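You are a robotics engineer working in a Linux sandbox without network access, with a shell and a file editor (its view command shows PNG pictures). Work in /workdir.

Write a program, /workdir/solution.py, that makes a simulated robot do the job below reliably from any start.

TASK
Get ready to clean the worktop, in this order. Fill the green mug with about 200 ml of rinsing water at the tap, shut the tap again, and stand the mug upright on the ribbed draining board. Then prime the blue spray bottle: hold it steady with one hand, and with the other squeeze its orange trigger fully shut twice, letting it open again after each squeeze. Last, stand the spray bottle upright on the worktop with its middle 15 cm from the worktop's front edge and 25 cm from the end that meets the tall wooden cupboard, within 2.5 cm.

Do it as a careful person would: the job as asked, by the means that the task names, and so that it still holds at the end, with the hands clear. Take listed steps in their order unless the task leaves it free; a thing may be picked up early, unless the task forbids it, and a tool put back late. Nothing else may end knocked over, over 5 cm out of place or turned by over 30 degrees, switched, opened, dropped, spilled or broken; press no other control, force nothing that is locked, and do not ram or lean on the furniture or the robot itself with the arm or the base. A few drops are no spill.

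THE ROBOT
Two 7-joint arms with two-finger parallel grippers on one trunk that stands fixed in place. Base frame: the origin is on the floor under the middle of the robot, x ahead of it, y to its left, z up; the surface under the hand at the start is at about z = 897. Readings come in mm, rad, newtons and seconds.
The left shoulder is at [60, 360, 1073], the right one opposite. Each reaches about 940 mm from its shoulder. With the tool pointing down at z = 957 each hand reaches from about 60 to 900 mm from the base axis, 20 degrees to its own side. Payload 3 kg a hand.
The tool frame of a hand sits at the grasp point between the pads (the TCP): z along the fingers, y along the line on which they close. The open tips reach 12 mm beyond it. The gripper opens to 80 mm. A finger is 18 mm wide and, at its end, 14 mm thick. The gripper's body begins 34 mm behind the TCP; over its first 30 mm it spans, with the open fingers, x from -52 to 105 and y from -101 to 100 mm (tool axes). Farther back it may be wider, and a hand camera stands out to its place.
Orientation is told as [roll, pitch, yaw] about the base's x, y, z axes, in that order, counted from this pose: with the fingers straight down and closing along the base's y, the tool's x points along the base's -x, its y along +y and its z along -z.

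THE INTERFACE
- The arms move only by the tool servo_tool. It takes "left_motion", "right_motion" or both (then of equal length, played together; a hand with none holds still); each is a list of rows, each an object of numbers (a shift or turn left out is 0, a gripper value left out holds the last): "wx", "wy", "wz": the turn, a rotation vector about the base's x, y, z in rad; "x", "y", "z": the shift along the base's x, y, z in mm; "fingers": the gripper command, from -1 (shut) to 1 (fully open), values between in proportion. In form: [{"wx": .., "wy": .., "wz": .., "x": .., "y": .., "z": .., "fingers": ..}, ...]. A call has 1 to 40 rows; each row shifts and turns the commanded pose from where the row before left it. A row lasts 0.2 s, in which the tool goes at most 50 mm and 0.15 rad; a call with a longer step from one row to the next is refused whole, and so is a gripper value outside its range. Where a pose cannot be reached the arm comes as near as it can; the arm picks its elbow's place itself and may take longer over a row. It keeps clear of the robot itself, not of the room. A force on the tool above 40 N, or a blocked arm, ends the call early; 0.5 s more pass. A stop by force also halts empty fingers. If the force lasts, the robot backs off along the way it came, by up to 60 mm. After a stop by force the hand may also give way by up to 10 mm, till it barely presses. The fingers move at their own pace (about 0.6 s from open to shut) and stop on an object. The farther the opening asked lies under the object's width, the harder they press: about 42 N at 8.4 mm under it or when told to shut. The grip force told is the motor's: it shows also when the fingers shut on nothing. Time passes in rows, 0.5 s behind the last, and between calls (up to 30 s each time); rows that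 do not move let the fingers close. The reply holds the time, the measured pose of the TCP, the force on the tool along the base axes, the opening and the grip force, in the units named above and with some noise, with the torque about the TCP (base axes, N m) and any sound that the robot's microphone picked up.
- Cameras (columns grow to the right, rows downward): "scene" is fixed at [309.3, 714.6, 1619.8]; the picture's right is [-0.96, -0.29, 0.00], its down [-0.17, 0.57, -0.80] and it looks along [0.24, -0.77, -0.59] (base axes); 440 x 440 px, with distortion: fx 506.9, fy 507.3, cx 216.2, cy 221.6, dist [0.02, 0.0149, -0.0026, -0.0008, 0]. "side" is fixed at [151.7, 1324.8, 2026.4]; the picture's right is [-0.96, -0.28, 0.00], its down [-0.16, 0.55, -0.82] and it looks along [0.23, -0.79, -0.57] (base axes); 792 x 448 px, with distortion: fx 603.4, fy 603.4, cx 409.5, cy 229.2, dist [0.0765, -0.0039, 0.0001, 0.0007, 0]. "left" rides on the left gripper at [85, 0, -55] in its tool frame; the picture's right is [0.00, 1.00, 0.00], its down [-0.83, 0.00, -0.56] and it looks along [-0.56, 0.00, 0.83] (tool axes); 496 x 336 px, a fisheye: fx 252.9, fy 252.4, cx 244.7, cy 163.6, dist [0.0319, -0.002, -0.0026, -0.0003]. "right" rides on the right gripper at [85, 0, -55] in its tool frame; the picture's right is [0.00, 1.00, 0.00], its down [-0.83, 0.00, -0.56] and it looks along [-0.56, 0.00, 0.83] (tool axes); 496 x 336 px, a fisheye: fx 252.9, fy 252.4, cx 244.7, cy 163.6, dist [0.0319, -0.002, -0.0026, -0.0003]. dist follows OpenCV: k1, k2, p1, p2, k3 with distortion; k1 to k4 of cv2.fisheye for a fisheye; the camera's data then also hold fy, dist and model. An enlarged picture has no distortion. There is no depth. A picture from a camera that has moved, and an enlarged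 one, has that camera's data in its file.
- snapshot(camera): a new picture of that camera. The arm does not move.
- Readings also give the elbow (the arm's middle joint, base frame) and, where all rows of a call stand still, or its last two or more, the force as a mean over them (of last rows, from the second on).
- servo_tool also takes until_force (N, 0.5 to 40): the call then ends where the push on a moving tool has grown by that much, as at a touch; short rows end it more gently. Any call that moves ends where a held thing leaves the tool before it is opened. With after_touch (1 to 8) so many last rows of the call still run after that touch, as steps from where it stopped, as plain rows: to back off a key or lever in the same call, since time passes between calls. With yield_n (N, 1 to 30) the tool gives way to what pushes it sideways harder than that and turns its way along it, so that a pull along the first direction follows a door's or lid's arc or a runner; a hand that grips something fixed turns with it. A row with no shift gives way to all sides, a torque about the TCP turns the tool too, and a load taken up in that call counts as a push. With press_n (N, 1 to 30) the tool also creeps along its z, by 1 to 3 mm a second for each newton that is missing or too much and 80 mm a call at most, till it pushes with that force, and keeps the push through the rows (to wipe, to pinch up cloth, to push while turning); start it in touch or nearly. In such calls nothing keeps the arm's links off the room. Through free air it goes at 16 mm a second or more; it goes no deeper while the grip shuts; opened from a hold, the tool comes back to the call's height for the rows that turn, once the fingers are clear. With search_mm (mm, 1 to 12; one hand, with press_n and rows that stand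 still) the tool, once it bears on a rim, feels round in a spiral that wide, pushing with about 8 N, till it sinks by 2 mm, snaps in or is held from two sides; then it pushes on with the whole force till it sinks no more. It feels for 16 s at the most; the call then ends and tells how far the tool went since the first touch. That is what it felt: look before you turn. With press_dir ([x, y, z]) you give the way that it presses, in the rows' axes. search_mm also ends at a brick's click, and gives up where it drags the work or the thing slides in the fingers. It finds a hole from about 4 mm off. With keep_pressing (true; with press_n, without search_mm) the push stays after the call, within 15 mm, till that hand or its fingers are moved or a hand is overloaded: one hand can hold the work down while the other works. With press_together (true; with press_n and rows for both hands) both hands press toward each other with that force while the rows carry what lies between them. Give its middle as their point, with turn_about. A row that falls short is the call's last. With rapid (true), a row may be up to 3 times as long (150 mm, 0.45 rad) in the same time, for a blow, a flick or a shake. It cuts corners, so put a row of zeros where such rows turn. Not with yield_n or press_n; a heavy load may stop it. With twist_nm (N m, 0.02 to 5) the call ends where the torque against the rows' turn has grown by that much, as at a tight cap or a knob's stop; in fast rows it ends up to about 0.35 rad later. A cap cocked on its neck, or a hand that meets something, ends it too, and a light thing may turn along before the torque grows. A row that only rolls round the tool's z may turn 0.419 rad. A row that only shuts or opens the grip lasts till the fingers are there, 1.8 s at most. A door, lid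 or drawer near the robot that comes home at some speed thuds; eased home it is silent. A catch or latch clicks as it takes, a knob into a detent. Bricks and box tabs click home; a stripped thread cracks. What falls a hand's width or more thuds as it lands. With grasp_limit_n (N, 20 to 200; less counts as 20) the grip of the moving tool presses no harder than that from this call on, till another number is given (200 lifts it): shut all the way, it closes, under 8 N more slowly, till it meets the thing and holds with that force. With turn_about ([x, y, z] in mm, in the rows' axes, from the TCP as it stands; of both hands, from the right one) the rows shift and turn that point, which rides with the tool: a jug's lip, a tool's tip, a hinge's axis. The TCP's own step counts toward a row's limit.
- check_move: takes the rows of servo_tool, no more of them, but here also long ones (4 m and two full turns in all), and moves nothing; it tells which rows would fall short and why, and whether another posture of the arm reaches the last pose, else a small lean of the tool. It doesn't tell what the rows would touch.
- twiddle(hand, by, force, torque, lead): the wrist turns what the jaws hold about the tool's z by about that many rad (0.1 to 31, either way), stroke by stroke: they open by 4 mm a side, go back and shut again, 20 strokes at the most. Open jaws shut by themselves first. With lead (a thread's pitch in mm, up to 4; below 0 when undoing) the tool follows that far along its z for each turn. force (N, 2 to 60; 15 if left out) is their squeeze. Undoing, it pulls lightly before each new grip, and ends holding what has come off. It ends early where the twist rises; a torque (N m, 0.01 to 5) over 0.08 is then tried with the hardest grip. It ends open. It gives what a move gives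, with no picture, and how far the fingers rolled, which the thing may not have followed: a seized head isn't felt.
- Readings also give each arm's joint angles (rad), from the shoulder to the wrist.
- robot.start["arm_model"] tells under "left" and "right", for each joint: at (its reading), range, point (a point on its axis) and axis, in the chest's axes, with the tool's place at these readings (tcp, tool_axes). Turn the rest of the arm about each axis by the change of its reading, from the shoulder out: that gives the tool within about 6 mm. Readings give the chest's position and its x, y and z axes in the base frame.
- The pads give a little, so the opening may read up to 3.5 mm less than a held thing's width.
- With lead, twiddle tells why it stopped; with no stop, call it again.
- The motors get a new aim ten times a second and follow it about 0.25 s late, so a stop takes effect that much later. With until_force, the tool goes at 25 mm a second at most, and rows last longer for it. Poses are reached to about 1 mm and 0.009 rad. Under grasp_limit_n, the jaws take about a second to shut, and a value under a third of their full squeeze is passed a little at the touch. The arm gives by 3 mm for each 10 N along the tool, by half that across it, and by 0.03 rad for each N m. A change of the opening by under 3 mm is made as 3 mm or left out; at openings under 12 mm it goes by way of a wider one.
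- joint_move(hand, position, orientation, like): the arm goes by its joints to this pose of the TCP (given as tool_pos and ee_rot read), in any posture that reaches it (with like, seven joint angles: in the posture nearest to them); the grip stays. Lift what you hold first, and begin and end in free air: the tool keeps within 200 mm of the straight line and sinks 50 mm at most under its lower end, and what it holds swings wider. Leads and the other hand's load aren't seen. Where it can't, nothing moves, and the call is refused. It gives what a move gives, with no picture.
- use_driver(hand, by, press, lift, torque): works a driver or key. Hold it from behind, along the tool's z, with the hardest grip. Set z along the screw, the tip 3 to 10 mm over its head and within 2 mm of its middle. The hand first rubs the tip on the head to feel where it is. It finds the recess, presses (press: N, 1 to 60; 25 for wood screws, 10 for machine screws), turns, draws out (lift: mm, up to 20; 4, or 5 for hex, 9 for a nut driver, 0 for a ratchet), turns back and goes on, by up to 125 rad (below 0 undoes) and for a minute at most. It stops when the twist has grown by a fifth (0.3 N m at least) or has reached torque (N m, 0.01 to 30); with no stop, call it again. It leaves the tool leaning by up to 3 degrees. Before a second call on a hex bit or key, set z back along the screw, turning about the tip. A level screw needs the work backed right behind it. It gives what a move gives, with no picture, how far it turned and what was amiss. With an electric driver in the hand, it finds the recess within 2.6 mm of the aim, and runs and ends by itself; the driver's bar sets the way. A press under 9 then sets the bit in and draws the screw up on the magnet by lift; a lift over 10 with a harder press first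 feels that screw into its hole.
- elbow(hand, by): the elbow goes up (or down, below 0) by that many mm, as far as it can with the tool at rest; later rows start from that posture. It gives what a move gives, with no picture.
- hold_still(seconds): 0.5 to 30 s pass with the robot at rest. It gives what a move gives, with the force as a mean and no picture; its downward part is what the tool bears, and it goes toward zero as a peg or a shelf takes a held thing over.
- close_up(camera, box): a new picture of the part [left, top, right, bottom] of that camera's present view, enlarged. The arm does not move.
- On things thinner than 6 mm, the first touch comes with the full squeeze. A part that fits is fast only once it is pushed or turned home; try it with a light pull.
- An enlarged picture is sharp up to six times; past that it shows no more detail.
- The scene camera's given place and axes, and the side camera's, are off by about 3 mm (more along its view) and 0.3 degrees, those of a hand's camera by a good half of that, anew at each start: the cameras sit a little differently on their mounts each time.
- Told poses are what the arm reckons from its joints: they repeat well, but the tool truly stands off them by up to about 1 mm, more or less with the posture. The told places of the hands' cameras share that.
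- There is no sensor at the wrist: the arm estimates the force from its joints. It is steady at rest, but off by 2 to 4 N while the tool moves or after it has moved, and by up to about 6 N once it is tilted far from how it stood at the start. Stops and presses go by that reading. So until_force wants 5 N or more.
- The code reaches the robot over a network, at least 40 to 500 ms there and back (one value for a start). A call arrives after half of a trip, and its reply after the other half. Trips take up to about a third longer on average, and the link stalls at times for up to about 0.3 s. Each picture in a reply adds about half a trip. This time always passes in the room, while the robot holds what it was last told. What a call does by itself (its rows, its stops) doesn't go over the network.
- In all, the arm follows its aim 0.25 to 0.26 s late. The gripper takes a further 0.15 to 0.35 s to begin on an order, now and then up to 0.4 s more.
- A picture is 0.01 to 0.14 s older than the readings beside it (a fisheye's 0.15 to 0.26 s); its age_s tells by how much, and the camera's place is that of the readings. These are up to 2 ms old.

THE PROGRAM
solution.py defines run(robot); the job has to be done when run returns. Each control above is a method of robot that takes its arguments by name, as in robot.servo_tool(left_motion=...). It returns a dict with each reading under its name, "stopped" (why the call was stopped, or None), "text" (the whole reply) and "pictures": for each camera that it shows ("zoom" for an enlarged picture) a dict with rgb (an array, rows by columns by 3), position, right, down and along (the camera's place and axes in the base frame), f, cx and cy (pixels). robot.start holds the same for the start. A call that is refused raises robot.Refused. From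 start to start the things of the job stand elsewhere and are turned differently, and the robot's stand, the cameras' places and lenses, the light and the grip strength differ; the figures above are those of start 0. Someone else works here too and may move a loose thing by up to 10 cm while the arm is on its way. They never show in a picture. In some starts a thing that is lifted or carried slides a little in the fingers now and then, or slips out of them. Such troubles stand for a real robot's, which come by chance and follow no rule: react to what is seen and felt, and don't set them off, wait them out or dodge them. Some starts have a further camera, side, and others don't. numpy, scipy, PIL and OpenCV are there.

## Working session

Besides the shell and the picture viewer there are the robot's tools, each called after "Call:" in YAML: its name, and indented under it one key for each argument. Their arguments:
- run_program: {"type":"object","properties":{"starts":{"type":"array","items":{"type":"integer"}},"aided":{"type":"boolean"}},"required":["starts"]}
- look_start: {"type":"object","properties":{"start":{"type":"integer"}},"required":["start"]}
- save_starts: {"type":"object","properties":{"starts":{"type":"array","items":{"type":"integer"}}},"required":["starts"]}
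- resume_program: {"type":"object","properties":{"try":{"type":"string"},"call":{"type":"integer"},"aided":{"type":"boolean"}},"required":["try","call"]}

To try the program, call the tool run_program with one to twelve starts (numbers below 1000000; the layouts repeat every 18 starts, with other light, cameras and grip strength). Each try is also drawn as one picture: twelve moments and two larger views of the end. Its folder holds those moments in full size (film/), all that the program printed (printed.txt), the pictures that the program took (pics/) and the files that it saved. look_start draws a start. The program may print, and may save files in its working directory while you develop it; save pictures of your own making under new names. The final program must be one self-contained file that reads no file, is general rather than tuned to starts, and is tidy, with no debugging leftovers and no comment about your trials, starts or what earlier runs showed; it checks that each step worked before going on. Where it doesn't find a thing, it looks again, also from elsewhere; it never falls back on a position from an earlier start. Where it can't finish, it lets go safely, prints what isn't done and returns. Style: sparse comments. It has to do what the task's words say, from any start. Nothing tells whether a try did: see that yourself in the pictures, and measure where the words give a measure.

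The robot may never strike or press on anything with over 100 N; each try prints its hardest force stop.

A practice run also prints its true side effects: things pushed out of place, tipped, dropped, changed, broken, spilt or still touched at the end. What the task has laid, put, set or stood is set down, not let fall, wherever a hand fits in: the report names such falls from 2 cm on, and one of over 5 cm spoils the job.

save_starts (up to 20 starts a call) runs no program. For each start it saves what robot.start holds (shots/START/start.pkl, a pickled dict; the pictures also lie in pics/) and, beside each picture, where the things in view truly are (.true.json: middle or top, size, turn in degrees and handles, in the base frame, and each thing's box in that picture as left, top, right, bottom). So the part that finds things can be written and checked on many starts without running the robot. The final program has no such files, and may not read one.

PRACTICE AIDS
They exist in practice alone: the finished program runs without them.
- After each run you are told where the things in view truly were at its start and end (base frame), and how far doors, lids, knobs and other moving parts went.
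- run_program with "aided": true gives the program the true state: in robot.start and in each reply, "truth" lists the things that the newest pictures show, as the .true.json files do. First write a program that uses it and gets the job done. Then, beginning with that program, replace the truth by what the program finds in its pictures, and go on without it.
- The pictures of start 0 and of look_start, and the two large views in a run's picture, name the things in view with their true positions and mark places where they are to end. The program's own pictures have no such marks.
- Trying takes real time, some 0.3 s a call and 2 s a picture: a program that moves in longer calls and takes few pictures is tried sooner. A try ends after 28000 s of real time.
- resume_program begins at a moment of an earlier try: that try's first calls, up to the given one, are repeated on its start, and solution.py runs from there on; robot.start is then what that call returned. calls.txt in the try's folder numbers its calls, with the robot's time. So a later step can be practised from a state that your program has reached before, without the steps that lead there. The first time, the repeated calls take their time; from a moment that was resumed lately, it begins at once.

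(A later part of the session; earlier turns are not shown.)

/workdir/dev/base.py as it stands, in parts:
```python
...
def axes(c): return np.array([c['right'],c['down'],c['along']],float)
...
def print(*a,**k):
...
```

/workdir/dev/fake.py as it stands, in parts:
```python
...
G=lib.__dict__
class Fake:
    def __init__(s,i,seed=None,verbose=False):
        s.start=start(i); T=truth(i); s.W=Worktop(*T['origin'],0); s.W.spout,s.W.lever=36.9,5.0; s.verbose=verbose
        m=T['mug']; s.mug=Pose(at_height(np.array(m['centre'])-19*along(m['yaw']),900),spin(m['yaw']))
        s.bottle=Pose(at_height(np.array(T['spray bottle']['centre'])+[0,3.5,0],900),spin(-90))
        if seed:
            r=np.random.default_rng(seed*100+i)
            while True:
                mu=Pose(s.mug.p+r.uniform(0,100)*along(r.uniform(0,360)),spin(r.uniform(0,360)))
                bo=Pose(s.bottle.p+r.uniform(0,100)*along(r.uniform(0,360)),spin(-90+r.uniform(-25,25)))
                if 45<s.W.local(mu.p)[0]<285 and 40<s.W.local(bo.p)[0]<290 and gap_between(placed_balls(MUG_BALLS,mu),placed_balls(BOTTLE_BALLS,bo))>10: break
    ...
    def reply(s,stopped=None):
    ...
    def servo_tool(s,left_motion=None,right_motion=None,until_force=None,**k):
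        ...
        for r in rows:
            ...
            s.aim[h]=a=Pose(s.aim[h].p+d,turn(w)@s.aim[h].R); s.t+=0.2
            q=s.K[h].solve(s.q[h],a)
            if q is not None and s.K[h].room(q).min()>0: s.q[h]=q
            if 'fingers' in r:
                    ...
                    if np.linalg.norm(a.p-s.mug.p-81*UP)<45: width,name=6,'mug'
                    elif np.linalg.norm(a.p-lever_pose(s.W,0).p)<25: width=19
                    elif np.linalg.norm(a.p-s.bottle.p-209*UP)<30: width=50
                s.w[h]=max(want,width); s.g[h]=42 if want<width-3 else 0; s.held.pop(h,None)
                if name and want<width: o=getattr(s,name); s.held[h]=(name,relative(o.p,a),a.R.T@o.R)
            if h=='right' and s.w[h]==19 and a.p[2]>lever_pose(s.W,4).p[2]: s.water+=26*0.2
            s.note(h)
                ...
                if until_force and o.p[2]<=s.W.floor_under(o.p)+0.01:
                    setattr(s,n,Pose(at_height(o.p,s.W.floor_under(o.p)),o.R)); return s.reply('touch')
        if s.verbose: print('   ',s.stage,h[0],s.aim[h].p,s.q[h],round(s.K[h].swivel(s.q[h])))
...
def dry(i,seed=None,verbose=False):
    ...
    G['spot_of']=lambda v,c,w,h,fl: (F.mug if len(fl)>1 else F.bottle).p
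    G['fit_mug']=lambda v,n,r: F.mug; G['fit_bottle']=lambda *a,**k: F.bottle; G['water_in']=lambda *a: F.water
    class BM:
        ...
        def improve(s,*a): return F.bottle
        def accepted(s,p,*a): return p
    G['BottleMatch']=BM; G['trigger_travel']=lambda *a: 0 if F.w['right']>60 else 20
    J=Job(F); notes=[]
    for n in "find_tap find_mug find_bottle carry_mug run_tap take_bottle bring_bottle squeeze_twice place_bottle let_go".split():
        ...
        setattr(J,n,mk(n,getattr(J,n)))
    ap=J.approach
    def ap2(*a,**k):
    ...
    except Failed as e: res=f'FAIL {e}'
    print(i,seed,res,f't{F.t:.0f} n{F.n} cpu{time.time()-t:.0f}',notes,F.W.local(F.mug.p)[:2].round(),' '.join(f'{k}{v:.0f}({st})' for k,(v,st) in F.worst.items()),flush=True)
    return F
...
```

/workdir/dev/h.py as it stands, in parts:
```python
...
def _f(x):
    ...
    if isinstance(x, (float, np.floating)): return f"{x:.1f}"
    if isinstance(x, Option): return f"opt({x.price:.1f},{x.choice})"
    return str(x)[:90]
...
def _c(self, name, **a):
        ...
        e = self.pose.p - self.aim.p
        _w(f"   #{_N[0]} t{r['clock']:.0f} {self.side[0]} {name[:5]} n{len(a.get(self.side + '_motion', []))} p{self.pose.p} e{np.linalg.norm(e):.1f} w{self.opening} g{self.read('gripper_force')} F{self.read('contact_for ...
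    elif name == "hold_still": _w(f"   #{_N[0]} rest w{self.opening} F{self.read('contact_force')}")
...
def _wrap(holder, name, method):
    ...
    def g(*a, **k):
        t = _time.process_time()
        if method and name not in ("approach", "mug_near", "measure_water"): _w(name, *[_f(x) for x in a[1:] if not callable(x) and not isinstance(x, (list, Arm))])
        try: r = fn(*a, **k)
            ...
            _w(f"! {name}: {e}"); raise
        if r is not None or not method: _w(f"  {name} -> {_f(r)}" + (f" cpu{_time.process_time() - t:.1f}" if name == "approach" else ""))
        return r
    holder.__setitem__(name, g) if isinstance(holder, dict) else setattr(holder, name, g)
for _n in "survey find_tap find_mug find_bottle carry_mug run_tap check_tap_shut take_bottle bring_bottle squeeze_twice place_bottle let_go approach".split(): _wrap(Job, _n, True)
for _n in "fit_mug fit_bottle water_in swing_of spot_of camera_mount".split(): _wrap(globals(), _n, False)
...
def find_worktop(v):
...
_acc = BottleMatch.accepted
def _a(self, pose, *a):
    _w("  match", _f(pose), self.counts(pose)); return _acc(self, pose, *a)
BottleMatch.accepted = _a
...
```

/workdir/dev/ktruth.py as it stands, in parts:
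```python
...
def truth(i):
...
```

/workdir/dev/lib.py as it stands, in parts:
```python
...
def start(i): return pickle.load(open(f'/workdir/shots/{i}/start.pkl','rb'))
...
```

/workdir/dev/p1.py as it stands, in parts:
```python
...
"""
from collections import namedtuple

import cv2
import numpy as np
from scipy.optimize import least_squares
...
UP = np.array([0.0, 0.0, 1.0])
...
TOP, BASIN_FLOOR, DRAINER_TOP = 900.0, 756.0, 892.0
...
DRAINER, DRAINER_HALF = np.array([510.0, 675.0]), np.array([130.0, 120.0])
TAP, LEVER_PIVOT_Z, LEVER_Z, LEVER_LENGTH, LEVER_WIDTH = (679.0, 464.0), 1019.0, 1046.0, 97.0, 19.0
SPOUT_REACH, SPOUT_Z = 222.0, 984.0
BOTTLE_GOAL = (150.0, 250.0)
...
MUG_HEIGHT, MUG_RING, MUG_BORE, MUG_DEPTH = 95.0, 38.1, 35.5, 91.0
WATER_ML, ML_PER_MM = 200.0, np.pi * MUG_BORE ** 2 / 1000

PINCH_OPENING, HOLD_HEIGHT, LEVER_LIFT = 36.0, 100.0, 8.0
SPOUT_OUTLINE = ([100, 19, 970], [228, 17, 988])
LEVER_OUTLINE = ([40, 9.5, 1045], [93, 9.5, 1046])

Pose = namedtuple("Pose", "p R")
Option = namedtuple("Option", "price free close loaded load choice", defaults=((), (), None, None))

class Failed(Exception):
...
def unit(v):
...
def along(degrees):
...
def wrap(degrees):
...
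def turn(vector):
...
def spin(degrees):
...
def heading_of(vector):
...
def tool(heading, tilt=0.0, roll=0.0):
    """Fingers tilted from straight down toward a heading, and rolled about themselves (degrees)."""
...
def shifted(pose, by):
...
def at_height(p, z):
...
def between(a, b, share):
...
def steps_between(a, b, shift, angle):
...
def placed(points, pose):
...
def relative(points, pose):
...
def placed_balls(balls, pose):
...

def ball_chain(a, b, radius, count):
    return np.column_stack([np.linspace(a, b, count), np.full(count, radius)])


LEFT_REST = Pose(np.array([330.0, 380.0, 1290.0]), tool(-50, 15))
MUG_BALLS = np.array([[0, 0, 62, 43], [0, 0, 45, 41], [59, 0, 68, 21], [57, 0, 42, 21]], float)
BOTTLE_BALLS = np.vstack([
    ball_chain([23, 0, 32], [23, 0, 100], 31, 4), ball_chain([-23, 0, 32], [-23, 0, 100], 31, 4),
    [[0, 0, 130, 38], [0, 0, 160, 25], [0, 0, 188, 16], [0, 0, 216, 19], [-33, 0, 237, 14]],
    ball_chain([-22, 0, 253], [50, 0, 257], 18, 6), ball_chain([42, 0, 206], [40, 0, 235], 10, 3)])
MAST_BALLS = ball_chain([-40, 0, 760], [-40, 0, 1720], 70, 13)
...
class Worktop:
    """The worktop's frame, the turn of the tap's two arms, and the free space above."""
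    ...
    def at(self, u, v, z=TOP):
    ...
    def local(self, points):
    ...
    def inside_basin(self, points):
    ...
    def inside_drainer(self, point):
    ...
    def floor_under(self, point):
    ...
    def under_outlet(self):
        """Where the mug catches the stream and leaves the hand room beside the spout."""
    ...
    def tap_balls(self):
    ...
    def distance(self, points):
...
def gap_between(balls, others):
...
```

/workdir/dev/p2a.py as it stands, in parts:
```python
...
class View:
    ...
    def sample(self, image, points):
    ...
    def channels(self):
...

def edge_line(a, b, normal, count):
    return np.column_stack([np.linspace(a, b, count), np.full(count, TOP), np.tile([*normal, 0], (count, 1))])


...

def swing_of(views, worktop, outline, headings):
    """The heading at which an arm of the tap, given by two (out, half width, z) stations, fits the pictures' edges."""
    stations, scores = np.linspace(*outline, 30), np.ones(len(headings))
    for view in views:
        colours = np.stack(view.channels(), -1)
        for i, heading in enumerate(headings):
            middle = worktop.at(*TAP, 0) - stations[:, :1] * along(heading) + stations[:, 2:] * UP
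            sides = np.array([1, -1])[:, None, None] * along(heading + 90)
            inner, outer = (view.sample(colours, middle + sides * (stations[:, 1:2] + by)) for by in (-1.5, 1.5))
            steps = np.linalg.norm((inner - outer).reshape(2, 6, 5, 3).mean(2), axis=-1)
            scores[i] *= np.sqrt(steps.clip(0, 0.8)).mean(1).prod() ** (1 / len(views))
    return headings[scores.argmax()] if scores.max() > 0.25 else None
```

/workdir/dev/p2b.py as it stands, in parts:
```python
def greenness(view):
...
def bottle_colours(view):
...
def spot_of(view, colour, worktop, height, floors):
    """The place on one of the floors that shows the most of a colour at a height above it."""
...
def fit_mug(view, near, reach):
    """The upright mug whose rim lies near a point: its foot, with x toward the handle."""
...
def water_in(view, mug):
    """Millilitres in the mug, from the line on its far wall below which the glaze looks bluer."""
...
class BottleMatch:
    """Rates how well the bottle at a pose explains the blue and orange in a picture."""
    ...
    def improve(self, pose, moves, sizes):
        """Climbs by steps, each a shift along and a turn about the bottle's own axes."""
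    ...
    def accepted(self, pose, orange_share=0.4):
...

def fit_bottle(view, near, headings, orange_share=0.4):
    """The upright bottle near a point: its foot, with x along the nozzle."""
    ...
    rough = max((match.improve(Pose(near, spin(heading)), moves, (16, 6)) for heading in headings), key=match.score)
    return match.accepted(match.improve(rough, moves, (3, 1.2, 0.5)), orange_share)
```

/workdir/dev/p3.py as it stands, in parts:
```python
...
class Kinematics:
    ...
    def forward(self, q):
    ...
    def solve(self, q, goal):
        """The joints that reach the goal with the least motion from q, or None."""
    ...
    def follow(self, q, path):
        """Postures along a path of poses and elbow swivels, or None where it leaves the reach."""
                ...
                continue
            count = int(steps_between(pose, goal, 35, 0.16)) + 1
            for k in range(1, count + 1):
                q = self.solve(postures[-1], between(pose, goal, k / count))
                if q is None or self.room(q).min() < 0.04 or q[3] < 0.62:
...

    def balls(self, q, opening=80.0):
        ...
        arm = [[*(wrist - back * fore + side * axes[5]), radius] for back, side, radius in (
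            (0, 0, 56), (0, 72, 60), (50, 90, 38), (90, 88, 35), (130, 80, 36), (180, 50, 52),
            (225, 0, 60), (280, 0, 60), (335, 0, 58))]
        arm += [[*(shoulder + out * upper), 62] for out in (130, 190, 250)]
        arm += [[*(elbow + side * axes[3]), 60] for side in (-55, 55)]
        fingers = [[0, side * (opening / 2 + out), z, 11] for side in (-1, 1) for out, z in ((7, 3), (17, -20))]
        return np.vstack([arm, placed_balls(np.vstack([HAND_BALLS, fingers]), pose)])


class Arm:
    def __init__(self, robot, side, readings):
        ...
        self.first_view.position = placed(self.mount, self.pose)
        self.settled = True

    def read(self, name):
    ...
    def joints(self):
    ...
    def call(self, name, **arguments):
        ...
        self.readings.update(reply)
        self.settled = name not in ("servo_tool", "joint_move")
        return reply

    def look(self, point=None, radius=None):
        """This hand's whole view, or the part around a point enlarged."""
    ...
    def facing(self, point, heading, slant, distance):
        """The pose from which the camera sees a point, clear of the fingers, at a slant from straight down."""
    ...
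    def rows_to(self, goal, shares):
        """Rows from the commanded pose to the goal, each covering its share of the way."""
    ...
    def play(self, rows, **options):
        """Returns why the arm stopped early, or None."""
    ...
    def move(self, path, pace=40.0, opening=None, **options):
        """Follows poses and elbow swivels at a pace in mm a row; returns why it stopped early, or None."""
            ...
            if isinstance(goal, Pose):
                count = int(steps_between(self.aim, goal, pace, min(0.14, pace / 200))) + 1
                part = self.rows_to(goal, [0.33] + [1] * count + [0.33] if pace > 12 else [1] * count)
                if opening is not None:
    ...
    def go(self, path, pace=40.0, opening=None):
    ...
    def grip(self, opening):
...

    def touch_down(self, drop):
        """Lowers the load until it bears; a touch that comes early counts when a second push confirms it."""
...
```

```bash
cd /workdir; python - <<'E'
import re
def sub(f,a,b,n=1):
    s=open(f).read(); assert s.count(a)>=1,(f,a); open(f,'w').write(s.replace(a,b) if n==0 else s.replace(a,b,n))
def cut(f,a,b,new):
    s=open(f).read(); i=s.index(a); j=s.index(b,i) if b else len(s); open(f,'w').write(s[:i]+new+s[j:])
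p1,p2a,p2b,p3,p4,h='dev/p1.py','dev/p2a.py','dev/p2b.py','dev/p3.py','dev/p4.py','dev/h.py'
sub(p1,"SPOUT_OUTLINE = ([100, 19, 970], [228, 17, 988])\nLEVER_OUTLINE = ([40, 9.5, 1045], [93, 9.5, 1046])","SPOUT_OUTLINE = ([100, 21, 974], [228, 19, 992])\nLEVER_OUTLINE = ([35, 9.5, 1047], [93, 9.5, 1048.5])")
sub(p1,'Option = namedtuple("Option", "price free close loaded load choice", defaults=((), (), None, None))',
 '# A stretch of a plan: its path, the legs that may follow, the thing it may touch, and the balls that ride in the hand.\nLeg = namedtuple("Leg", "price path then target load choice", defaults=((), None, None, None))')
sub(p1,"from collections import namedtuple\n","from collections import namedtuple\nfrom heapq import heapify, heappop, heappush\nfrom itertools import count\n")
sub(p1,"def ball_chain(a, b, radius, count):\n    return np.column_stack([np.linspace(a, b, count), np.full(count, radius)])","def ball_chain(a, b, radius, number):\n    return np.column_stack([np.linspace(a, b, number), np.full(number, radius)])")
sub(p1,"LEVER_Z, LEVER_LENGTH, LEVER_WIDTH = (679.0, 464.0), 1019.0, 1046.0, 97.0, 19.0","LEVER_Z, LEVER_WIDTH = (679.0, 464.0), 1019.0, 1046.0, 19.0")
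sub(p2a,"def edge_line(a, b, normal, count):\n    return np.column_stack([np.linspace(a, b, count), np.full(count, TOP), np.tile([*normal, 0], (count, 1))])","def edge_line(a, b, normal, number):\n    return np.column_stack([np.linspace(a, b, number), np.full(number, TOP), np.tile([*normal, 0], (number, 1))])")
cut(p2a,"def swing_of",None,'''def swing_of(views, worktop, outline, headings):
    """The heading at which an arm of the tap, given by two (out, half width, z) stations, fits the pictures' edges."""
    stations, scores = np.linspace(*outline, 30), np.zeros(len(headings))
    for view in views:
        brightness = view.channels().mean(0)
        for i, heading in enumerate(headings):
            ahead, aside = along(heading), along(heading + 90)
            middle = worktop.at(*TAP, 0) - stations[:, :1] * ahead + stations[:, 2:] * UP
            spots = np.array([middle + (side * stations[:, 1:2] + by) * aside
                              for side in (-1, 1) for by in np.linspace(-1.5, 1.5, 5)])
            across, lengthwise = (np.abs(view.sample(brightness, spots + step) - view.sample(brightness, spots - step))
                                  for step in (0.8 * aside, 0.8 * ahead))
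            edges = (across / (across + 6 * lengthwise + 0.06)) ** 2
            scores[i] += np.sqrt(edges.reshape(2, 5, 30).mean(2).max(1).prod()) / len(views)
    peak = np.abs(headings - headings[scores.argmax()]) < 7
    if scores.max() < max(0.12, 1.35 * scores[~peak].max()):
        return None
    return np.average(headings, weights=peak * (scores - 0.7 * scores.max()).clip(0))
''')
# arm
sub(p3,"count = int(steps_between(pose, goal, 35, 0.16)) + 1\n            for k in range(1, count + 1):\n                q = self.solve(postures[-1], between(pose, goal, k / count))","steps = int(steps_between(pose, goal, 35, 0.16)) + 1\n            for k in range(1, steps + 1):\n                q = self.solve(postures[-1], between(pose, goal, k / steps))")
sub(p3,"count = int(steps_between(self.aim, goal, pace, min(0.14, pace / 200))) + 1\n                part = self.rows_to(goal, [0.33] + [1] * count + [0.33] if pace > 12 else [1] * count)","steps = int(steps_between(self.aim, goal, pace, min(0.14, pace / 200))) + 1\n                part = self.rows_to(goal, [0.33] + [1] * steps + [0.33] if pace > 12 else [1] * steps)")
sub(p3,'''(180, 50, 52),
            (225, 0, 60), (280, 0, 60), (335, 0, 58))]
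        arm += [[*(shoulder + out * upper), 62] for out in (130, 190, 250)]
        arm += [[*(elbow + side * axes[3]), 60] for side in (-55, 55)]
''','''(180, 50, 56),
            (225, 0, 66), (280, 0, 68), (335, 0, 68))]
        arm += [[*(shoulder + out * upper), radius] for out, radius in ((130, 62), (190, 66), (250, 70))]
        arm += [[*(elbow + side * axes[3]), 78] for side in (-55, 55)]
''')
sub(p3,"        self.settled = True\n","        self.settled, self.clicks = True, 0\n")
sub(p3,'''        self.settled = name not in ("servo_tool", "joint_move")
''','''        self.settled = name not in ("servo_tool", "joint_move")
        self.clicks += "click" in str(reply.get("heard"))
''')
cut(p3,"    def touch_down",None,'''    def push(self, goal, pace, force):
        """Creeps toward the goal; True if something stops it, and stops a second push as well."""
        last = None
        while self.move([goal], pace, until_force=force):
            if last is not None and np.linalg.norm(self.pose.p - last) < 2.5:
                return True
            last = self.pose.p
        return False

    def touch_down(self, drop):
        """Lowers the load until it bears. The first, short step turns the joints' friction round."""
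        deepest = shifted(self.aim, -(drop + 14) * UP)
        self.move([shifted(self.aim, -6 * UP)], 2)
        if not self.push(deepest, 1.5, 10):
            raise Failed(f"the {self.side} hand found nothing to set its load on")

    def feel_way(self, goal):
        """The last, slow stretch onto a thing, which must meet nothing."""
        if self.push(goal, 4.5, 9):
            raise Failed(f"the {self.side} hand met something on its way in")
''')
E
cat > dev/p4.py <<'E'


# ---------------------------------------------------------------- grasps and paths

def pinch_path(foot, heading, tilt=28):
    """Poses that lead the fingers to a mug's wall: standing off, just over the rim, and on it."""
    ahead, right = along(heading), along(heading - 90)
    pinch = Pose(foot + 36.5 * right + (MUG_HEIGHT - 14) * UP, tool(heading, tilt))
    off = 105 * UP + (35 * right - 70 * ahead) * tilt / 28
    return [shifted(pinch, off), shifted(pinch, 39 * UP - 0.4 * tilt * ahead), pinch]


def hold_path(foot, heading):
    """Poses that lead the fingers to the bottle's body from a narrow side: standing off, halfway, and on it."""
    hold = Pose(foot - 20 * along(heading) + HOLD_HEIGHT * UP, tool(heading, 66))
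    return [shifted(hold, share * (45 * UP - 125 * along(heading))) for share in (1, 0.5, 0)]


def squeeze_path(bottle, heading):
    """Poses that lead the fingers around trigger and collar from the side, with the camera on top."""
    ahead = along(heading)
    around = Pose(placed([15.5, 0, 209], bottle) - 3 * ahead, tool(heading, 80, -180))
    return [Pose(around.p - 130 * ahead + 110 * UP, tool(heading, 30, -90)), shifted(around, -85 * ahead), around]


def lever_pose(worktop, degrees, tilt):
    """The hand on the tap's lever when that is lifted by so many degrees."""
    pivot, R = worktop.at(*TAP, LEVER_PIVOT_Z), tool(worktop.lever, tilt)
    shut = worktop.at(*TAP, LEVER_Z) - 85 * along(worktop.lever) - 3 * R[:, 2]
    lift = turn(along(worktop.lever + 90) * np.radians(degrees))
    return Pose(pivot + lift @ (shut - pivot), lift @ R)


def mug_track(worktop, start, goal):
    """The places that the mug's foot passes, low and round the spout: on its way up, and from there to the goal."""
    outlet, high = worktop.outlet(), TOP + 25
    shaft = outlet + 100 * along(worktop.spout - 142)

    def way_up(foot):
        if foot[2] == BASIN_FLOOR:
            return [foot + LIFT * UP, at_height(shaft, BASIN_FLOOR + LIFT), at_height(shaft, high)]
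        return [foot + LIFT * UP, at_height(foot, high)]

    def behind_spout(foot):
        u, v, z = worktop.local(foot)
        return z != BASIN_FLOOR and u > 300 and v > 400

    up, down = way_up(start), way_up(goal)[::-1]
    if start[2] == goal[2] == BASIN_FLOOR:
        return up[:1], down[-1:]
    across = [at_height(outlet + 145 * along(worktop.spout + by), high) for by in (165, 125, 90)]
    if behind_spout(start) == behind_spout(goal):
        across = across[:1] if max(worktop.local(start)[1], worktop.local(goal)[1]) > 380 else []
    return up, (across[::-1] if behind_spout(start) else across) + down


def routes(start, goal):
    """Ways to a pose, each with a price: straight or over a high point, and with the elbow set."""
    high = max(start.p[2], goal.p[2], 1130) + 70
    over = [Pose(at_height(start.p, high), start.R), Pose(at_height(goal.p, high), goal.R)]
    upright = Pose(at_height((start.p + goal.p) / 2, high), tool(0, 15))
    ways = [(0, [goal]), (0.3, over + [goal]), (0.6, [over[0], upright, over[1], goal])]
    found = [(price + extra, first + way + last) for price, way in ways for extra, first, last in (
        (0, [], []), (0.5, [0], []), (0.7, [-20], []), (0.9, [], [-30]), (0.9, [], [30]))]
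    return found + [(1.5, [over[0], upright, swivel, over[1], goal]) for swivel in (-30, 0, 30)]


def carries(price, path, **details):
    """Legs along a path with a load: as it is, or with the elbow set halfway along its longest stretch."""
    i = 1 + np.argmax([steps_between(a, b, 35, 0.16) for a, b in zip(path, path[1:])])
    halfway = between(path[i - 1], path[i], 0.5)
    return [Leg(price, path, **details)] + [Leg(price + 1.5, path[:i] + [halfway, swivel] + path[i:], **details)
                                            for swivel in (-25, 0, 25)]


def in_hand(balls, pose, hand):
    return np.column_stack([relative(placed(balls[:, :3], pose), hand), balls[:, 3]])


# ---------------------------------------------------------------- the job

class Job:
    def __init__(self, robot):
        readings = dict(robot.start)
        self.left, self.right = Arm(robot, "left", readings), Arm(robot, "right", readings)
        self.worktop = self.mug = self.bottle = None
        self.water, self.tap_open, self.squeezes = 0.0, False, 0

    # planning

    def obstacles(self, arm, without):
        balls = [(self.left if arm is self.right else self.right).balls(), self.worktop.tap_balls(), MAST_BALLS]
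        for shape, pose in ((MUG_BALLS, self.mug), (BOTTLE_BALLS, self.bottle)):
            if pose is not None and pose is not without:
                balls.append(placed_balls(shape, pose))
        return np.vstack(balls)

    def cost(self, arm, postures, leg, opening):
        """How awkward the postures along a leg are: infinite where they touch something."""
        obstacles, gaps = self.obstacles(arm, leg.target), []
        for q in postures:
            balls = arm.model.balls(q, opening)
            gap = min((self.worktop.distance(balls[:, :3]) - balls[:, 3]).min(), gap_between(balls, obstacles))
            if leg.load is not None:
                gap = min(gap, gap_between(placed_balls(leg.load, arm.model.forward(q)[0]), obstacles))
            if gaps and gap < min(4, gaps[0] - 1):
                return np.inf
            gaps.append(gap)
        room = min(arm.model.room(q).min() for q in postures)
        stretch = min(q[3] for q in postures)
        twist = max(abs(q[2]) for q in postures)
        return (4 * np.mean(np.clip(1 - np.array(gaps) / 30, 0, 1) ** 2) + 8 * max(0.3 - room, 0)
                + 4 * max(0.9 - stretch, 0) + 1.5 * max(twist - 1.0, 0))

    def plan(self, arm, legs, opening):
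        """The first leg of a cheap chain of legs that is clear to its end."""
        ticket, expanded = count(), set()
        queue = [(leg.price, next(ticket), arm.joints, leg, leg) for leg in legs]
        heapify(queue)
        while queue:
            total, _, q, leg, first = heappop(queue)
            if leg is None:
                return first
            postures = arm.model.follow(q, leg.path)
            if postures is None:
                continue
            total += self.cost(arm, postures, leg, opening) - 0.6
            state = (id(leg.then), *np.round(postures[-1] / 0.15))
            if total < np.inf and state not in expanded:
                expanded.add(state)
                for follower in leg.then or [None]:
                    heappush(queue, (total + (follower.price if follower else 0), next(ticket), postures[-1],
                                     follower, first))
        raise Failed(f"the {arm.side} arm has no clear way")

    def approach(self, arm, legs, opening=80.0):
        """Takes the best route to and along one of the legs, and returns that leg."""
        leg = self.plan(arm, [leg._replace(price=leg.price + price, path=route + leg.path[1:])
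                              for leg in legs for price, route in routes(arm.aim, leg.path[0])], opening)
        arm.go(leg.path, opening=opening)
        return leg

    def travel(self, arm, *poses):
        """Goes to the first of the poses that the arm reaches with ease."""
        self.approach(arm, [Leg(0.4 * i, [pose]) for i, pose in enumerate(poses)])

    def search(self, arm, viewpoints, find, name):
        for viewpoint in viewpoints:
            with suppress(Failed):
                self.travel(arm, viewpoint)
                found = find(arm.look())
                if found is not None:
                    return found
        raise Failed(f"the {name} is not to be seen standing upright")

    def carry(self, arm, path):
        """Takes the load along a path and lowers it there; an arm that is held up takes it back."""
        try:
            arm.go(path, 16)
        except Failed:
            if arm.holding:
                poses = [pose for pose in path if isinstance(pose, Pose)]
                detours = [np.linalg.norm([a.p - arm.pose.p, b.p - arm.pose.p], axis=1).sum()
                           - np.linalg.norm(a.p - b.p) for a, b in zip(poses, poses[1:])]
                arm.move(poses[np.argmin(detours)::-1], 16)
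            raise
        if arm.holding:
            arm.touch_down(LIFT)
        if not arm.holding:
            raise Failed(f"the {arm.side} hand lost its load")

    def let_go(self, arm):
        """Sets down whatever the hand holds, opens it and backs it off."""
        if arm.holding:
            arm.push(shifted(arm.aim, -200 * UP), 2, 10)
        if arm is self.left:
            arm.grip(80)
            back = 45 * UP - 125 * unit(at_height(arm.aim.R[:, 2], 0))
        else:
            arm.grip(np.clip(arm.opening + 25, PINCH_OPENING, 80))
            back = -45 * arm.aim.R[:, 2]
        if arm.engaged:
            arm.move([shifted(arm.aim, back)], 15)
        arm.engaged = False

    def retry(self, arm, action, tries, name):
        """Repeats an action until it reports success, letting go after each mishap."""
        for _ in range(tries):
            try:
                if action():
                    return
            except Failed as trouble:
                print(f"Trouble with the {name}: {trouble}.")
                self.let_go(arm)
        raise Failed(f"the {name} could not be handled")

    # looking

    def survey(self):
        left, right = self.left, self.right
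        left.go([Pose(np.array([400, left.aim.p[1] + 30, 1290]), tool(-10)), LEFT_REST])
        self.worktop = find_worktop(right.first_view)
        for x, tilt in ((390, -5), (450, 5), (360, 10), (420, -15)):
            y = right.aim.p[1] if self.worktop is None else self.worktop.at(140, 260)[1]
            right.go([Pose(np.array([x, y, 1320]), tool(0, tilt))])
            seen = find_worktop(right.look())
            if seen is not None:
                self.worktop = seen
                return
        if self.worktop is None:
            raise Failed("the worktop's edges are not to be seen")

    def find_tap(self):
        worktop, arm, views = self.worktop, self.right, []
        middle = worktop.at(600, 430, 1015)
        for heading, slant in ((45, 50), (15, 50), (30, 45), (30, 58), (5, 55)):
            self.travel(arm, *(arm.facing(middle, worktop.yaw + heading, slant + more, 280) for more in (0, 5, 10)))
            views.append(arm.look(middle, 150))
            if len(views) > 1:
                worktop.spout = swing_of(views, worktop, SPOUT_OUTLINE, worktop.yaw + np.arange(-10, 80, 0.5))
                worktop.lever = swing_of(views, worktop, LEVER_OUTLINE, worktop.yaw + np.arange(-40, 50, 0.5))
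                if worktop.spout is not None and worktop.lever is not None:
                    break
        else:
            raise Failed("the tap's spout and lever are not to be made out")
        if worktop.inside_basin(worktop.outlet()) < 85:
            raise Failed("there is no room for the mug under the spout")

    def mug_near(self, foot, reach):
        """The mug, if it stands within reach of a place; also reads its water."""
        rim = foot + MUG_HEIGHT * UP
        view = self.right.look(rim, reach + 55)
        mug = fit_mug(view, rim, reach)
        if mug is None:
            return None
        self.water = water_in(view, mug)
        return Pose(at_height(mug.p, self.worktop.floor_under(mug.p)), mug.R)

    def view_mug(self, foot, reach):
        """Looks at the mug from above its handle's height, or, where it may hold water, into it."""
        worktop, arm, rim = self.worktop, self.right, foot + MUG_HEIGHT * UP
        front = worktop.local(rim)[0] < 300
        views = ((0, 8), (-45, 15), (45, 15), (80, 25)) if front else ((10, 37), (30, 37), (30, 48), (45, 55))
        self.mug = Pose(foot, np.eye(3))
        self.travel(arm, *(arm.facing(rim, worktop.yaw + heading, slant, 330) for heading, slant in views))
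        return self.mug_near(foot, reach)

    def find_mug(self):
        worktop, arm = self.worktop, self.right

        def find(view):
            foot = spot_of(view, greenness(view) > 0.2, worktop, 70, (TOP, BASIN_FLOOR))
            rough = None if foot is None else self.mug_near(foot, 80)
            return rough and self.view_mug(rough.p, 15)

        viewpoints = [Pose(worktop.at(u, v, z), tool(worktop.yaw + heading, tilt)) for u, v, z, heading, tilt in (
            (140, 260, 1320, 0, -5), (400, 260, 1150, 0, -5), (330, 520, 1280, 35, 0), (220, 430, 1330, -20, -20),
            (200, 200, 1250, 30, -10), (470, 200, 1130, 50, 0))]
        seen = self.mug and self.view_mug(self.mug.p, 25)
        self.mug = seen or self.search(arm, viewpoints, find, "mug")

    def view_bottle(self, foot):
        arm, middle = self.left, foot + 135 * UP
        self.bottle = Pose(foot, spin(-90))
        self.travel(arm, *(arm.facing(middle, heading, 45, 400) for heading in (-50, -70, -30, -110, -10, -130)))
        return fit_bottle(arm.look(middle, 185), foot, range(0, 360, 45))

    def find_bottle(self):
        def find(view):
            foot = spot_of(view, bottle_colours(view)[0], self.worktop, 100, (TOP,))
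            return None if foot is None else self.view_bottle(foot)

        viewpoints = [LEFT_REST] + [Pose(np.array([x, y, 1310.0]), tool(heading, 10))
                                    for x, y, heading in ((400, 80, -80), (330, 330, 20), (380, 520, -70))]
        self.bottle = self.search(self.left, viewpoints, find, "spray bottle")

    def bottle_ahead(self):
        """The bottle's foot as the left hand sees it from just behind, if it stands about where it is thought to."""
        match = BottleMatch(self.left.look(self.bottle.p + 130 * UP, 150))
        seen = match.accepted(match.improve(self.bottle, np.eye(4)[:2], (12, 4, 1.5)), orange_share=0)
        return seen and seen.p

    # the mug

    def mug_legs(self, heading, tilt, places):
        """The ways to carry the mug from a pinch at this heading to one of the places."""
        mug, legs = self.mug, []
        load = in_hand(MUG_BALLS, mug, pinch_path(mug.p, heading, tilt)[-1])
        for price, goal, goal_heading in places:
            up, onward = mug_track(self.worktop, mug.p, goal)
            path = ([pinch_path(foot, heading, tilt)[-1] for foot in up]
                    + [pinch_path(foot, goal_heading, tilt)[-1] for foot in onward])
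            legs += carries(price + abs(heading - goal_heading) / 60, path, target=mug, load=load,
                            choice=(goal, goal_heading))
        return legs

    def pinch_legs(self, tilt, places):
        mug, legs = self.mug, []
        for heading in self.worktop.spout + np.arange(-132, 184, 15):
            from_handle = abs(wrap(heading - 90 - heading_of(mug.R[:, 0])))
            if from_handle >= 50:
                path, onward = pinch_path(mug.p, heading, tilt), self.mug_legs(heading, tilt, places(heading))
                least = min(leg.price for leg in onward)
                close = Leg(0, path[1:], [leg._replace(price=leg.price - least) for leg in onward], mug)
                legs.append(Leg(least + max(75 - from_handle, 0) / 25, path[:1], [close], choice=(heading, tilt)))
        return legs

    def handier_places(self, heading):
        """Open spots to which a mug that is awkward to take can be moved, turning its handle out of the way."""
        worktop = self.worktop
        handle = heading_of(self.mug.R[:, 0]) - heading
        spots = [at_height(worktop.outlet() + 70 * along(worktop.spout - 160), BASIN_FLOOR)]
        if self.mug.p[2] != BASIN_FLOOR:
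            spots = [worktop.at(215, v) for v in (330, 430)]
        return [(abs(wrap(turned + handle - worktop.spout - 120)) / 45, spot, turned)
                for spot in spots for turned in heading + np.array([-90, -45, 0, 45, 90])]

    def carry_mug(self, places):
        arm, mug = self.right, self.mug
        try:
            heading, tilt = self.approach(arm, self.pinch_legs(28, lambda _: places), PINCH_OPENING).choice
        except Failed:
            legs = self.pinch_legs(6, self.handier_places) + self.pinch_legs(20, self.handier_places)
            heading, tilt = self.approach(arm, legs, PINCH_OPENING).choice
            places = self.handier_places(heading)
        arm.engaged = True
        arm.go(pinch_path(mug.p, heading, tilt)[1:2], 25)
        seen = self.mug_near(mug.p, 15)
        if seen is None or np.linalg.norm(seen.p - mug.p) > 9:
            raise Failed("it does not stand where it stood")
        self.mug = Pose(seen.p, mug.R)
        arm.feel_way(pinch_path(seen.p, heading, tilt)[-1])
        leg = self.plan(arm, self.mug_legs(heading, tilt, places), PINCH_OPENING)
        if not 2.0 < arm.grip(0) < 12:
            raise Failed("the fingers missed its wall")
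        self.carry(arm, leg.path)
        goal, goal_heading = leg.choice
        self.mug = Pose(goal, spin(goal_heading - heading) @ mug.R)
        arm.grip(PINCH_OPENING)
        arm.go(pinch_path(goal, goal_heading, tilt)[1::-1], 20)
        arm.engaged = False

    def bring_mug(self, places, arrived):
        def attempt():
            self.find_mug()
            return arrived(self.mug.p) or self.carry_mug(places)

        self.retry(self.right, attempt, 8, "mug")

    def bring_mug_to_tap(self):
        worktop = self.worktop
        places = [(abs(by) / 30, worktop.under_outlet(), worktop.spout + 3 + by) for by in (0, -15, 15)]
        self.bring_mug(places, lambda foot: foot[2] == BASIN_FLOOR and np.hypot(*(foot - worktop.outlet())[:2]) < 19)

    def run_tap(self, seconds):
        """Holds the lever lifted for so many seconds and presses it shut."""
        worktop, arm, legs = self.worktop, self.right, []
        for price, tilt in ((0, 52), (0.4, 60), (0.8, 68), (1.2, 76)):
            on = lever_pose(worktop, 0, tilt)
            close = Leg(0, [on, lever_pose(worktop, LEVER_LIFT, tilt)])
            legs.append(Leg(price, [shifted(on, -55 * on.R[:, 2])], [close], choice=tilt))
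        leg = self.approach(arm, legs, 50.0)
        lever = partial(lever_pose, worktop, tilt=leg.choice)
        arm.engaged = True
        arm.feel_way(lever(0))
        if abs(arm.grip(0) - LEVER_WIDTH) > 5:
            raise Failed("the fingers missed the lever")
        rows = []
        if seconds:
            self.tap_open = True
            rows = arm.rows_to(lever(LEVER_LIFT), [1, 1]) + [{}] * round(seconds / 0.2)
        arm.play(rows + arm.rows_to(lever(-4), [1, 1]) + [{}] * 3)
        for degrees in (-4, -8, -12):
            if arm.pose.p[2] > arm.aim.p[2] + 3.5:
                break
            arm.move([lever(degrees)], 4)
        self.tap_open = not arm.holding
        arm.grip(50)
        arm.go([shifted(lever(0), -55 * arm.aim.R[:, 2])], 15)
        arm.engaged = False
        return not self.tap_open

    def shut_tap(self):
        self.retry(self.right, lambda: self.run_tap(0), 3, "tap")

    def fill_mug(self):
        self.survey()
        self.find_mug()
        self.clear_the_way()
        self.find_tap()
        flow, before, seconds = 28.0, np.inf, 0.0
        for _ in range(7):
            self.bring_mug_to_tap()
            if self.water > WATER_ML - 12:
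                return
            if self.water > before + 60:
                flow = (self.water - before) / seconds
            before, seconds = self.water, np.clip(min(WATER_ML - self.water, 120) / flow, 0.5, 6)
            self.clear_the_way()
            self.retry(self.right, lambda: self.run_tap(0 if self.tap_open else seconds - 0.4), 4, "tap")
        raise Failed("the mug does not fill")

    def check_tap(self):
        """The level in the mug has to stay as it is."""
        for _ in range(3):
            before = self.water
            self.right.rest(6)
            self.bring_mug_to_tap()
            if self.water < before + 4:
                return
            self.shut_tap()
            self.bring_mug_to_tap()
        raise Failed("the tap keeps running")

    def stand_mug_on_drainer(self):
        worktop = self.worktop
        places = [(inward / 25 + abs(heading - 40) / 60, worktop.at(*DRAINER - [inward, 0.9 * inward], DRAINER_TOP),
                   worktop.yaw + heading) for inward in (0, 20, 40, 55, 70) for heading in (40, 25, 55)]
        self.bring_mug(places, lambda foot: worktop.inside_drainer(foot) > 42)
        print(f"The mug stands on the draining board with {self.water:.0f} ml of water.")
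        if abs(self.water - WATER_ML) > 30:
            print("Not done: that is not about 200 ml.")
        self.travel(self.right, Pose(worktop.at(130, 300, 1300), tool(0, 10)))

    # the bottle

    def bottle_stops(self):
        """Out of the right arm's way, between the two arms, and the goal: each with the hand's heading."""
        def in_front_of_sink(y):
            u, v, _ = self.worktop.local([470, y, TOP])
            return self.worktop.at(np.clip(u, 90, 215), v)

        return [(in_front_of_sink(360), -90), (in_front_of_sink(30), -100), (self.worktop.at(*BOTTLE_GOAL), -95)]

    def bottle_legs(self, hold, stops):
        """The ways to carry the bottle to the first stop, and on to the others if the grip can be kept."""
        lifted = [shifted(pose, LIFT * UP) for pose in [hold] + [hold_path(*stop)[-1] for stop in stops]]
        load, legs = in_hand(BOTTLE_BALLS, self.bottle, hold), []
        for i in reversed(range(len(stops))):
            then = legs and legs + [Leg(3, [], target=self.bottle)]
            legs = carries(0, lifted[i:i + 2], then=then, target=self.bottle, load=load)
        return legs

    def take_bottle(self, stops):
        self.find_bottle()
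        arm, bottle, legs = self.left, self.bottle, []
        for price, heading in ((0, heading_of(bottle.R[:, 0])), (4, heading_of(-bottle.R[:, 0]))):
            off, _, hold = hold_path(bottle.p, heading)
            close = Leg(0, [hold], self.bottle_legs(hold, stops), bottle)
            legs.append(Leg(price, [shifted(off, 90 * UP), off], [close], choice=heading))
        path = hold_path(bottle.p, self.approach(arm, legs).choice)
        for pose in path[:2]:
            if pose is path[1]:
                arm.engaged = True
                arm.go([pose], 25)
            foot = self.bottle_ahead()
            if foot is None or np.linalg.norm(foot - bottle.p) > 10:
                raise Failed("it does not stand where it stood")
        arm.feel_way(path[2])
        self.close_on_bottle()

    def close_on_bottle(self):
        if not 48 < self.left.grip(0) < 64:
            raise Failed("the fingers missed its body")

    def carry_bottle(self, stops):
        """Stands the bottle at the first of the stops and leaves the open fingers around it."""
        arm = self.left
        if not arm.holding:
            self.take_bottle(stops)
        hold, goal = arm.aim, hold_path(*stops[0])[-1]
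        self.carry(arm, self.plan(arm, self.bottle_legs(hold, stops), 58).path)
        self.bottle = Pose(stops[0][0], goal.R @ hold.R.T @ self.bottle.R)
        arm.grip(80)
        arm.go([goal], 6)

    def hold_bottle_at(self, stops):
        def attempt():
            self.carry_bottle(stops)
            self.close_on_bottle()
            return True

        self.retry(self.left, attempt, 5, "spray bottle")

    def clear_the_way(self):
        """Moves the tall bottle from under the right arm's ways, if the left hand can get at it."""
        if not self.left.holding:
            with suppress(Failed):
                return self.hold_bottle_at(self.bottle_stops())
            self.travel(self.left, LEFT_REST)

    def squeeze_twice(self):
        arm, bottle = self.right, self.bottle
        heading = heading_of(self.left.aim.R[:, 2]) + 90
        path = squeeze_path(bottle, heading)
        self.approach(arm, [Leg(0, path[:2], [Leg(0, path[2:], target=bottle)])])
        match = BottleMatch(arm.look(bottle.p + 215 * UP, 75), above=135)
        seen = match.accepted(match.improve(bottle, np.eye(4)[[0, 2]], (6, 2, 0.7)))
        if seen is None or np.linalg.norm(seen.p - bottle.p) > 14:
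            raise Failed("the bottle does not stand as it should in the left hand")
        around = squeeze_path(seen, heading)[-1]
        arm.engaged = True
        arm.feel_way(around)
        while self.squeezes < 2:
            arm.grip(67)
            clicks, rows = arm.clicks, arm.rows_to(shifted(around, -5.5 * bottle.R[:, 0]), [1] * 4)
            arm.play([dict(row, fingers=opening / 40 - 1) for row, opening in zip(rows, (62, 57, 52, 40))])
            arm.grip(0)
            arm.rest()
            shut = arm.clicks > clicks or 49 < arm.opening < 53
            arm.move([around], 3, opening=80)
            arm.rest(1)
            if not (shut and arm.opening > 75 and self.left.holding):
                raise Failed("the trigger did not go through a full stroke")
            self.squeezes += 1
        arm.go(path[1::-1], 25)
        arm.engaged = False
        return True

    def prime_bottle(self):
        stops = self.bottle_stops()[1:]
        for _ in range(3):
            self.hold_bottle_at(stops)
            with suppress(Failed):
                self.retry(self.right, self.squeeze_twice, 2, "trigger")
            self.travel(self.right, *(Pose(self.worktop.at(60, v, 1360), tool(0)) for v in (220, 270)))
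            if self.squeezes == 2:
                print("The spray bottle is primed.")
                return
            self.let_go(self.left)
        raise Failed("the trigger could not be squeezed twice")

    def place_bottle(self):
        stops = self.bottle_stops()[2:]

        def attempt():
            self.carry_bottle(stops)
            self.let_go(self.left)
            foot = self.bottle_ahead()
            if foot is None or np.linalg.norm(foot - stops[0][0]) > 12:
                self.find_bottle()
                foot = self.bottle.p
            return np.linalg.norm(foot - stops[0][0]) < 15

        self.retry(self.left, attempt, 5, "spray bottle")
        print("The spray bottle stands in its place.")
        with suppress(Failed):
            self.travel(self.left, LEFT_REST)

    def stand_down(self):
        yield partial(self.let_go, self.right)
        if self.tap_open:
            yield self.shut_tap
        yield partial(self.let_go, self.left)


def run(robot):
    job = Job(robot)
    steps = [("fill the mug", job.fill_mug), ("make sure that the tap is shut", job.check_tap),
             ("stand the mug on the draining board", job.stand_mug_on_drainer),
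             ("prime the spray bottle", job.prime_bottle), ("stand the spray bottle in its place", job.place_bottle)]
    try:
        while steps:
            steps[0][1]()
            steps.pop(0)
    except (Failed, robot.Refused) as trouble:
        print(f"Stopping: {trouble}. Not done: {'; '.join(name for name, _ in steps)}.")
        for action in job.stand_down():
            with suppress(Failed, robot.Refused):
                action()
E
python - <<'E'
def sub(f,a,b,n=1):
    s=open(f).read(); assert s.count(a)>=1,(f,a); open(f,'w').write(s.replace(a,b) if n==0 else s.replace(a,b,n))
def cut(f,a,b,new):
    s=open(f).read(); i=s.index(a); j=s.index(b,i) if b else len(s); open(f,'w').write(s[:i]+new+s[j:])
p1,p3,h,fk='/workdir/dev/p1.py','/workdir/dev/p3.py','/workdir/dev/h.py','/workdir/dev/fake.py'
sub(p1,"from heapq","from contextlib import suppress\nfrom functools import partial\nfrom heapq")
sub(p1,"PINCH_OPENING, HOLD_HEIGHT, LEVER_LIFT = 36.0, 100.0, 8.0","PINCH_OPENING, HOLD_HEIGHT, LIFT, LEVER_LIFT = 36.0, 100.0, 15.0, 8.0")
sub(p3,"self.settled, self.clicks = True, 0","self.settled, self.engaged, self.clicks = True, False, 0")
sub('/workdir/dev/p2b.py',"def fit_bottle(view, near, headings, orange_share=0.4):","def fit_bottle(view, near, headings):")
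sub('/workdir/dev/p2b.py',"(3, 1.2, 0.5)), orange_share)","(3, 1.2, 0.5)))")
sub(h,'''if isinstance(x, Option): return f"opt({x.price:.1f},{x.choice})"''','''if isinstance(x, Leg): return f"leg({x.price:.1f},{[_f(c) for c in x.choice] if isinstance(x.choice, tuple) else x.choice},{[p for p in x.path if not isinstance(p, Pose)]},n{len(x.path)})"''')
sub(h,'''name not in ("approach", "mug_near", "measure_water")''','''name not in ("approach", "plan")''')
sub(h,'''if name == "approach" else''','''if name == "plan" else''')
sub(h,'''"survey find_tap find_mug find_bottle carry_mug run_tap check_tap_shut take_bottle bring_bottle squeeze_twice place_bottle let_go approach"''','''"survey find_tap find_mug find_bottle carry_mug run_tap check_tap take_bottle carry_bottle squeeze_twice place_bottle let_go plan"''')
sub(h,"def _a(self, pose, *a):","def _a(self, pose, **a):"); sub(h,"_acc(self, pose, *a)","_acc(self, pose, **a)")
sub(h,"q{self.joints} {r['stopped'] or ''}","q{self.joints.round(2).tolist()} {(r['stopped'] or '').replace('the force on the tool changed by as much as was asked', 'touch').split(';')[0]}")
sub(fk,"def accepted(s,p,*a): return p","def accepted(s,p,**a): return p")
sub(fk,"class Fake:\n","class Fake:\n    Refused=KeyboardInterrupt\n")
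sub(fk,"lever_pose(s.W,0).p","lever_pose(s.W,0,52).p"); sub(fk,"lever_pose(s.W,4).p","lever_pose(s.W,4,52).p")
sub(fk,"            q=s.K[h].solve(s.q[h],a)\n","            if h=='right' and s.w[h]==19 and a.p[2]<lever_pose(s.W,0,52).p[2]: a=Pose(at_height(a.p,lever_pose(s.W,0,52).p[2]),a.R)\n            q=s.K[h].solve(s.q[h],a)\n")
sub(fk,"                    setattr(s,n,Pose(at_height(o.p,s.W.floor_under(o.p)),o.R)); return s.reply('touch')","                    setattr(s,n,Pose(at_height(o.p,s.W.floor_under(o.p)),o.R)); s.aim[h]=a=shifted(a,(s.W.floor_under(o.p)-o.p[2])*UP); s.q[h]=s.K[h].solve(s.q[h],a); return s.reply('touch')")
sub(fk,"width=50\n","width=52\n")
sub(fk,"T=truth(i); s.W=Worktop(*T['origin'],0);","T=truth(i); D=np.array(eval(os.environ.get('SHIFT','0,0'))+(0,)); s.W=Worktop(*(T['origin']+D[:2]),0);")
sub(fk,"        if seed:\n","        s.mug,s.bottle=shifted(s.mug,D),shifted(s.bottle,D)\n        if seed:\n")
sub(fk,"spin(r.uniform(0,360)))\n                bo","spin(r.uniform(0,360)))\n                bo")
sub(fk,"G['fit_mug']=lambda v,n,r: F.mug;","G['fit_mug']=lambda v,n,r: F.mug if np.linalg.norm((F.mug.p-n)[:2])<r*1.3 else None;")
sub(fk,"take_bottle bring_bottle squeeze_twice","take_bottle carry_bottle squeeze_twice")
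cut(fk,"    ap=J.approach","    print(i,seed,res",'''    pl=J.plan; pc=[0]
    def pl2(*a,**k):
        t0=time.time()
        try: o=pl(*a,**k)
        finally: pc[0]=max(pc[0],time.time()-t0)
        if o.choice is not None and F.stage=='camug': notes.append(round(o.choice[0]) if np.ndim(o.choice[0])==0 else f'>{o.choice[1]:.0f}')
        if F.stage=='camug' and np.ndim(o.choice[0])==0 and o.choice[1]!=28: notes.append('HANDY')
        if o.load is not None: notes.extend(f'{F.stage[2]}sw{p}' for p in o.path if not isinstance(p,Pose))
        return o
    J.plan=pl2; out=[]
    G['print']=lambda *a: out.append(a[0]); G['Job'],J0=(lambda r: J),G['Job']
    t=time.time()
    try: run(F)
    finally: G['Job']=J0; del G['print']
    res=' '.join(o for o in out if not o.startswith('The ')) or 'ok'; notes=' '.join(map(str,notes))+f' |pl{pc[0]:.0f}'
''')
sub(fk,"J=Job(F); notes=[]","J=G['Job'](F); notes=[]")
sub(fk,"for k,(v,st) in F.worst.items())","for k,(v,st) in F.worst.items() if v<{'q4':70,'room':15}.get(k,10))")
E
cat > dev/dry.sh <<'E'
#!/bin/bash
export OMP_NUM_THREADS=1; cd /workdir
python dev/fake.py $1 0 2 4 6 8 10 12 14 16 > /tmp/a.txt 2>&1 &
python dev/fake.py $1 1 3 5 7 9 11 13 15 17 > /tmp/b.txt 2>&1; wait; cat /tmp/a.txt /tmp/b.txt | cut -c1-${2:-220}
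E
chmod +x dev/dry.sh; dev/dry.sh 0
```

```text
0 0 ok t216 n99 cpu3 85 >40 40 >40 |pl1 [510. 675.] q467(r:fimug)
2 0 ok t218 n104 cpu4 70 >40 40 >40 |pl3 [510. 675.] 
4 0 ok t207 n96 cpu3 55 >40 40 >40 |pl2 [510. 675.] 
6 0 ok t218 n103 cpu4 70 >40 25 >25 |pl2 [490. 657.] furn7(r:fitap) room6(l:plbot)
8 0 ok t233 n107 cpu18 55 >40 85 >25 |pl12 [490. 657.] furn6(r:camug) tap5(r:camug) load5(r:camug)
10 0 ok t209 n98 cpu2 100 >40 40 >40 |pl0 [510. 675.] 
12 0 ok t210 n96 cpu4 175 >40 40 >40 |pl2 [510. 675.] 
14 0 ok t201 n95 cpu5 145 >40 40 >40 |pl2 [455. 626.] furn9(r:fitap) q465(r:rutap)
16 0 ok t206 n98 cpu4 55 >40 40 >40 |pl2 [490. 657.] furn6(r:fitap) q465(r:camug)
1 0 ok t212 n98 cpu5 175 >40 40 >25 |pl2 [490. 657.] furn8(r:camug)
3 0 ok t233 n112 cpu5 130 >40 25 >25 bsw0 |pl2 [490. 657.] furn6(r:fitap)
5 0 ok t213 n98 cpu5 145 >40 40 >40 |pl2 [490. 657.] furn-5(l:) q465(r:camug)
7 0 Trouble with the trigger: the right arm has no clear way. Trouble with the trigger: the right arm has no clear way. Trouble with the trigger: the right arm has no clear way. Trouble with the trigger: the right arm ha
9 0 ok t209 n99 cpu5 175 >40 40 >25 |pl2 [490. 657.] furn9(r:camug)
11 0 ok t208 n99 cpu2 85 >40 40 >40 |pl0 [490. 657.] q465(r:camug)
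13 0 ok t210 n98 cpu3 70 >40 40 >40 |pl2 [510. 675.] 
15 0 ok t203 n97 cpu3 -20 >40 25 >25 |pl1 [490. 657.] 
17 0 ok t207 n96 cpu4 40 >40 40 >40 |pl1 [470. 639.] 
```

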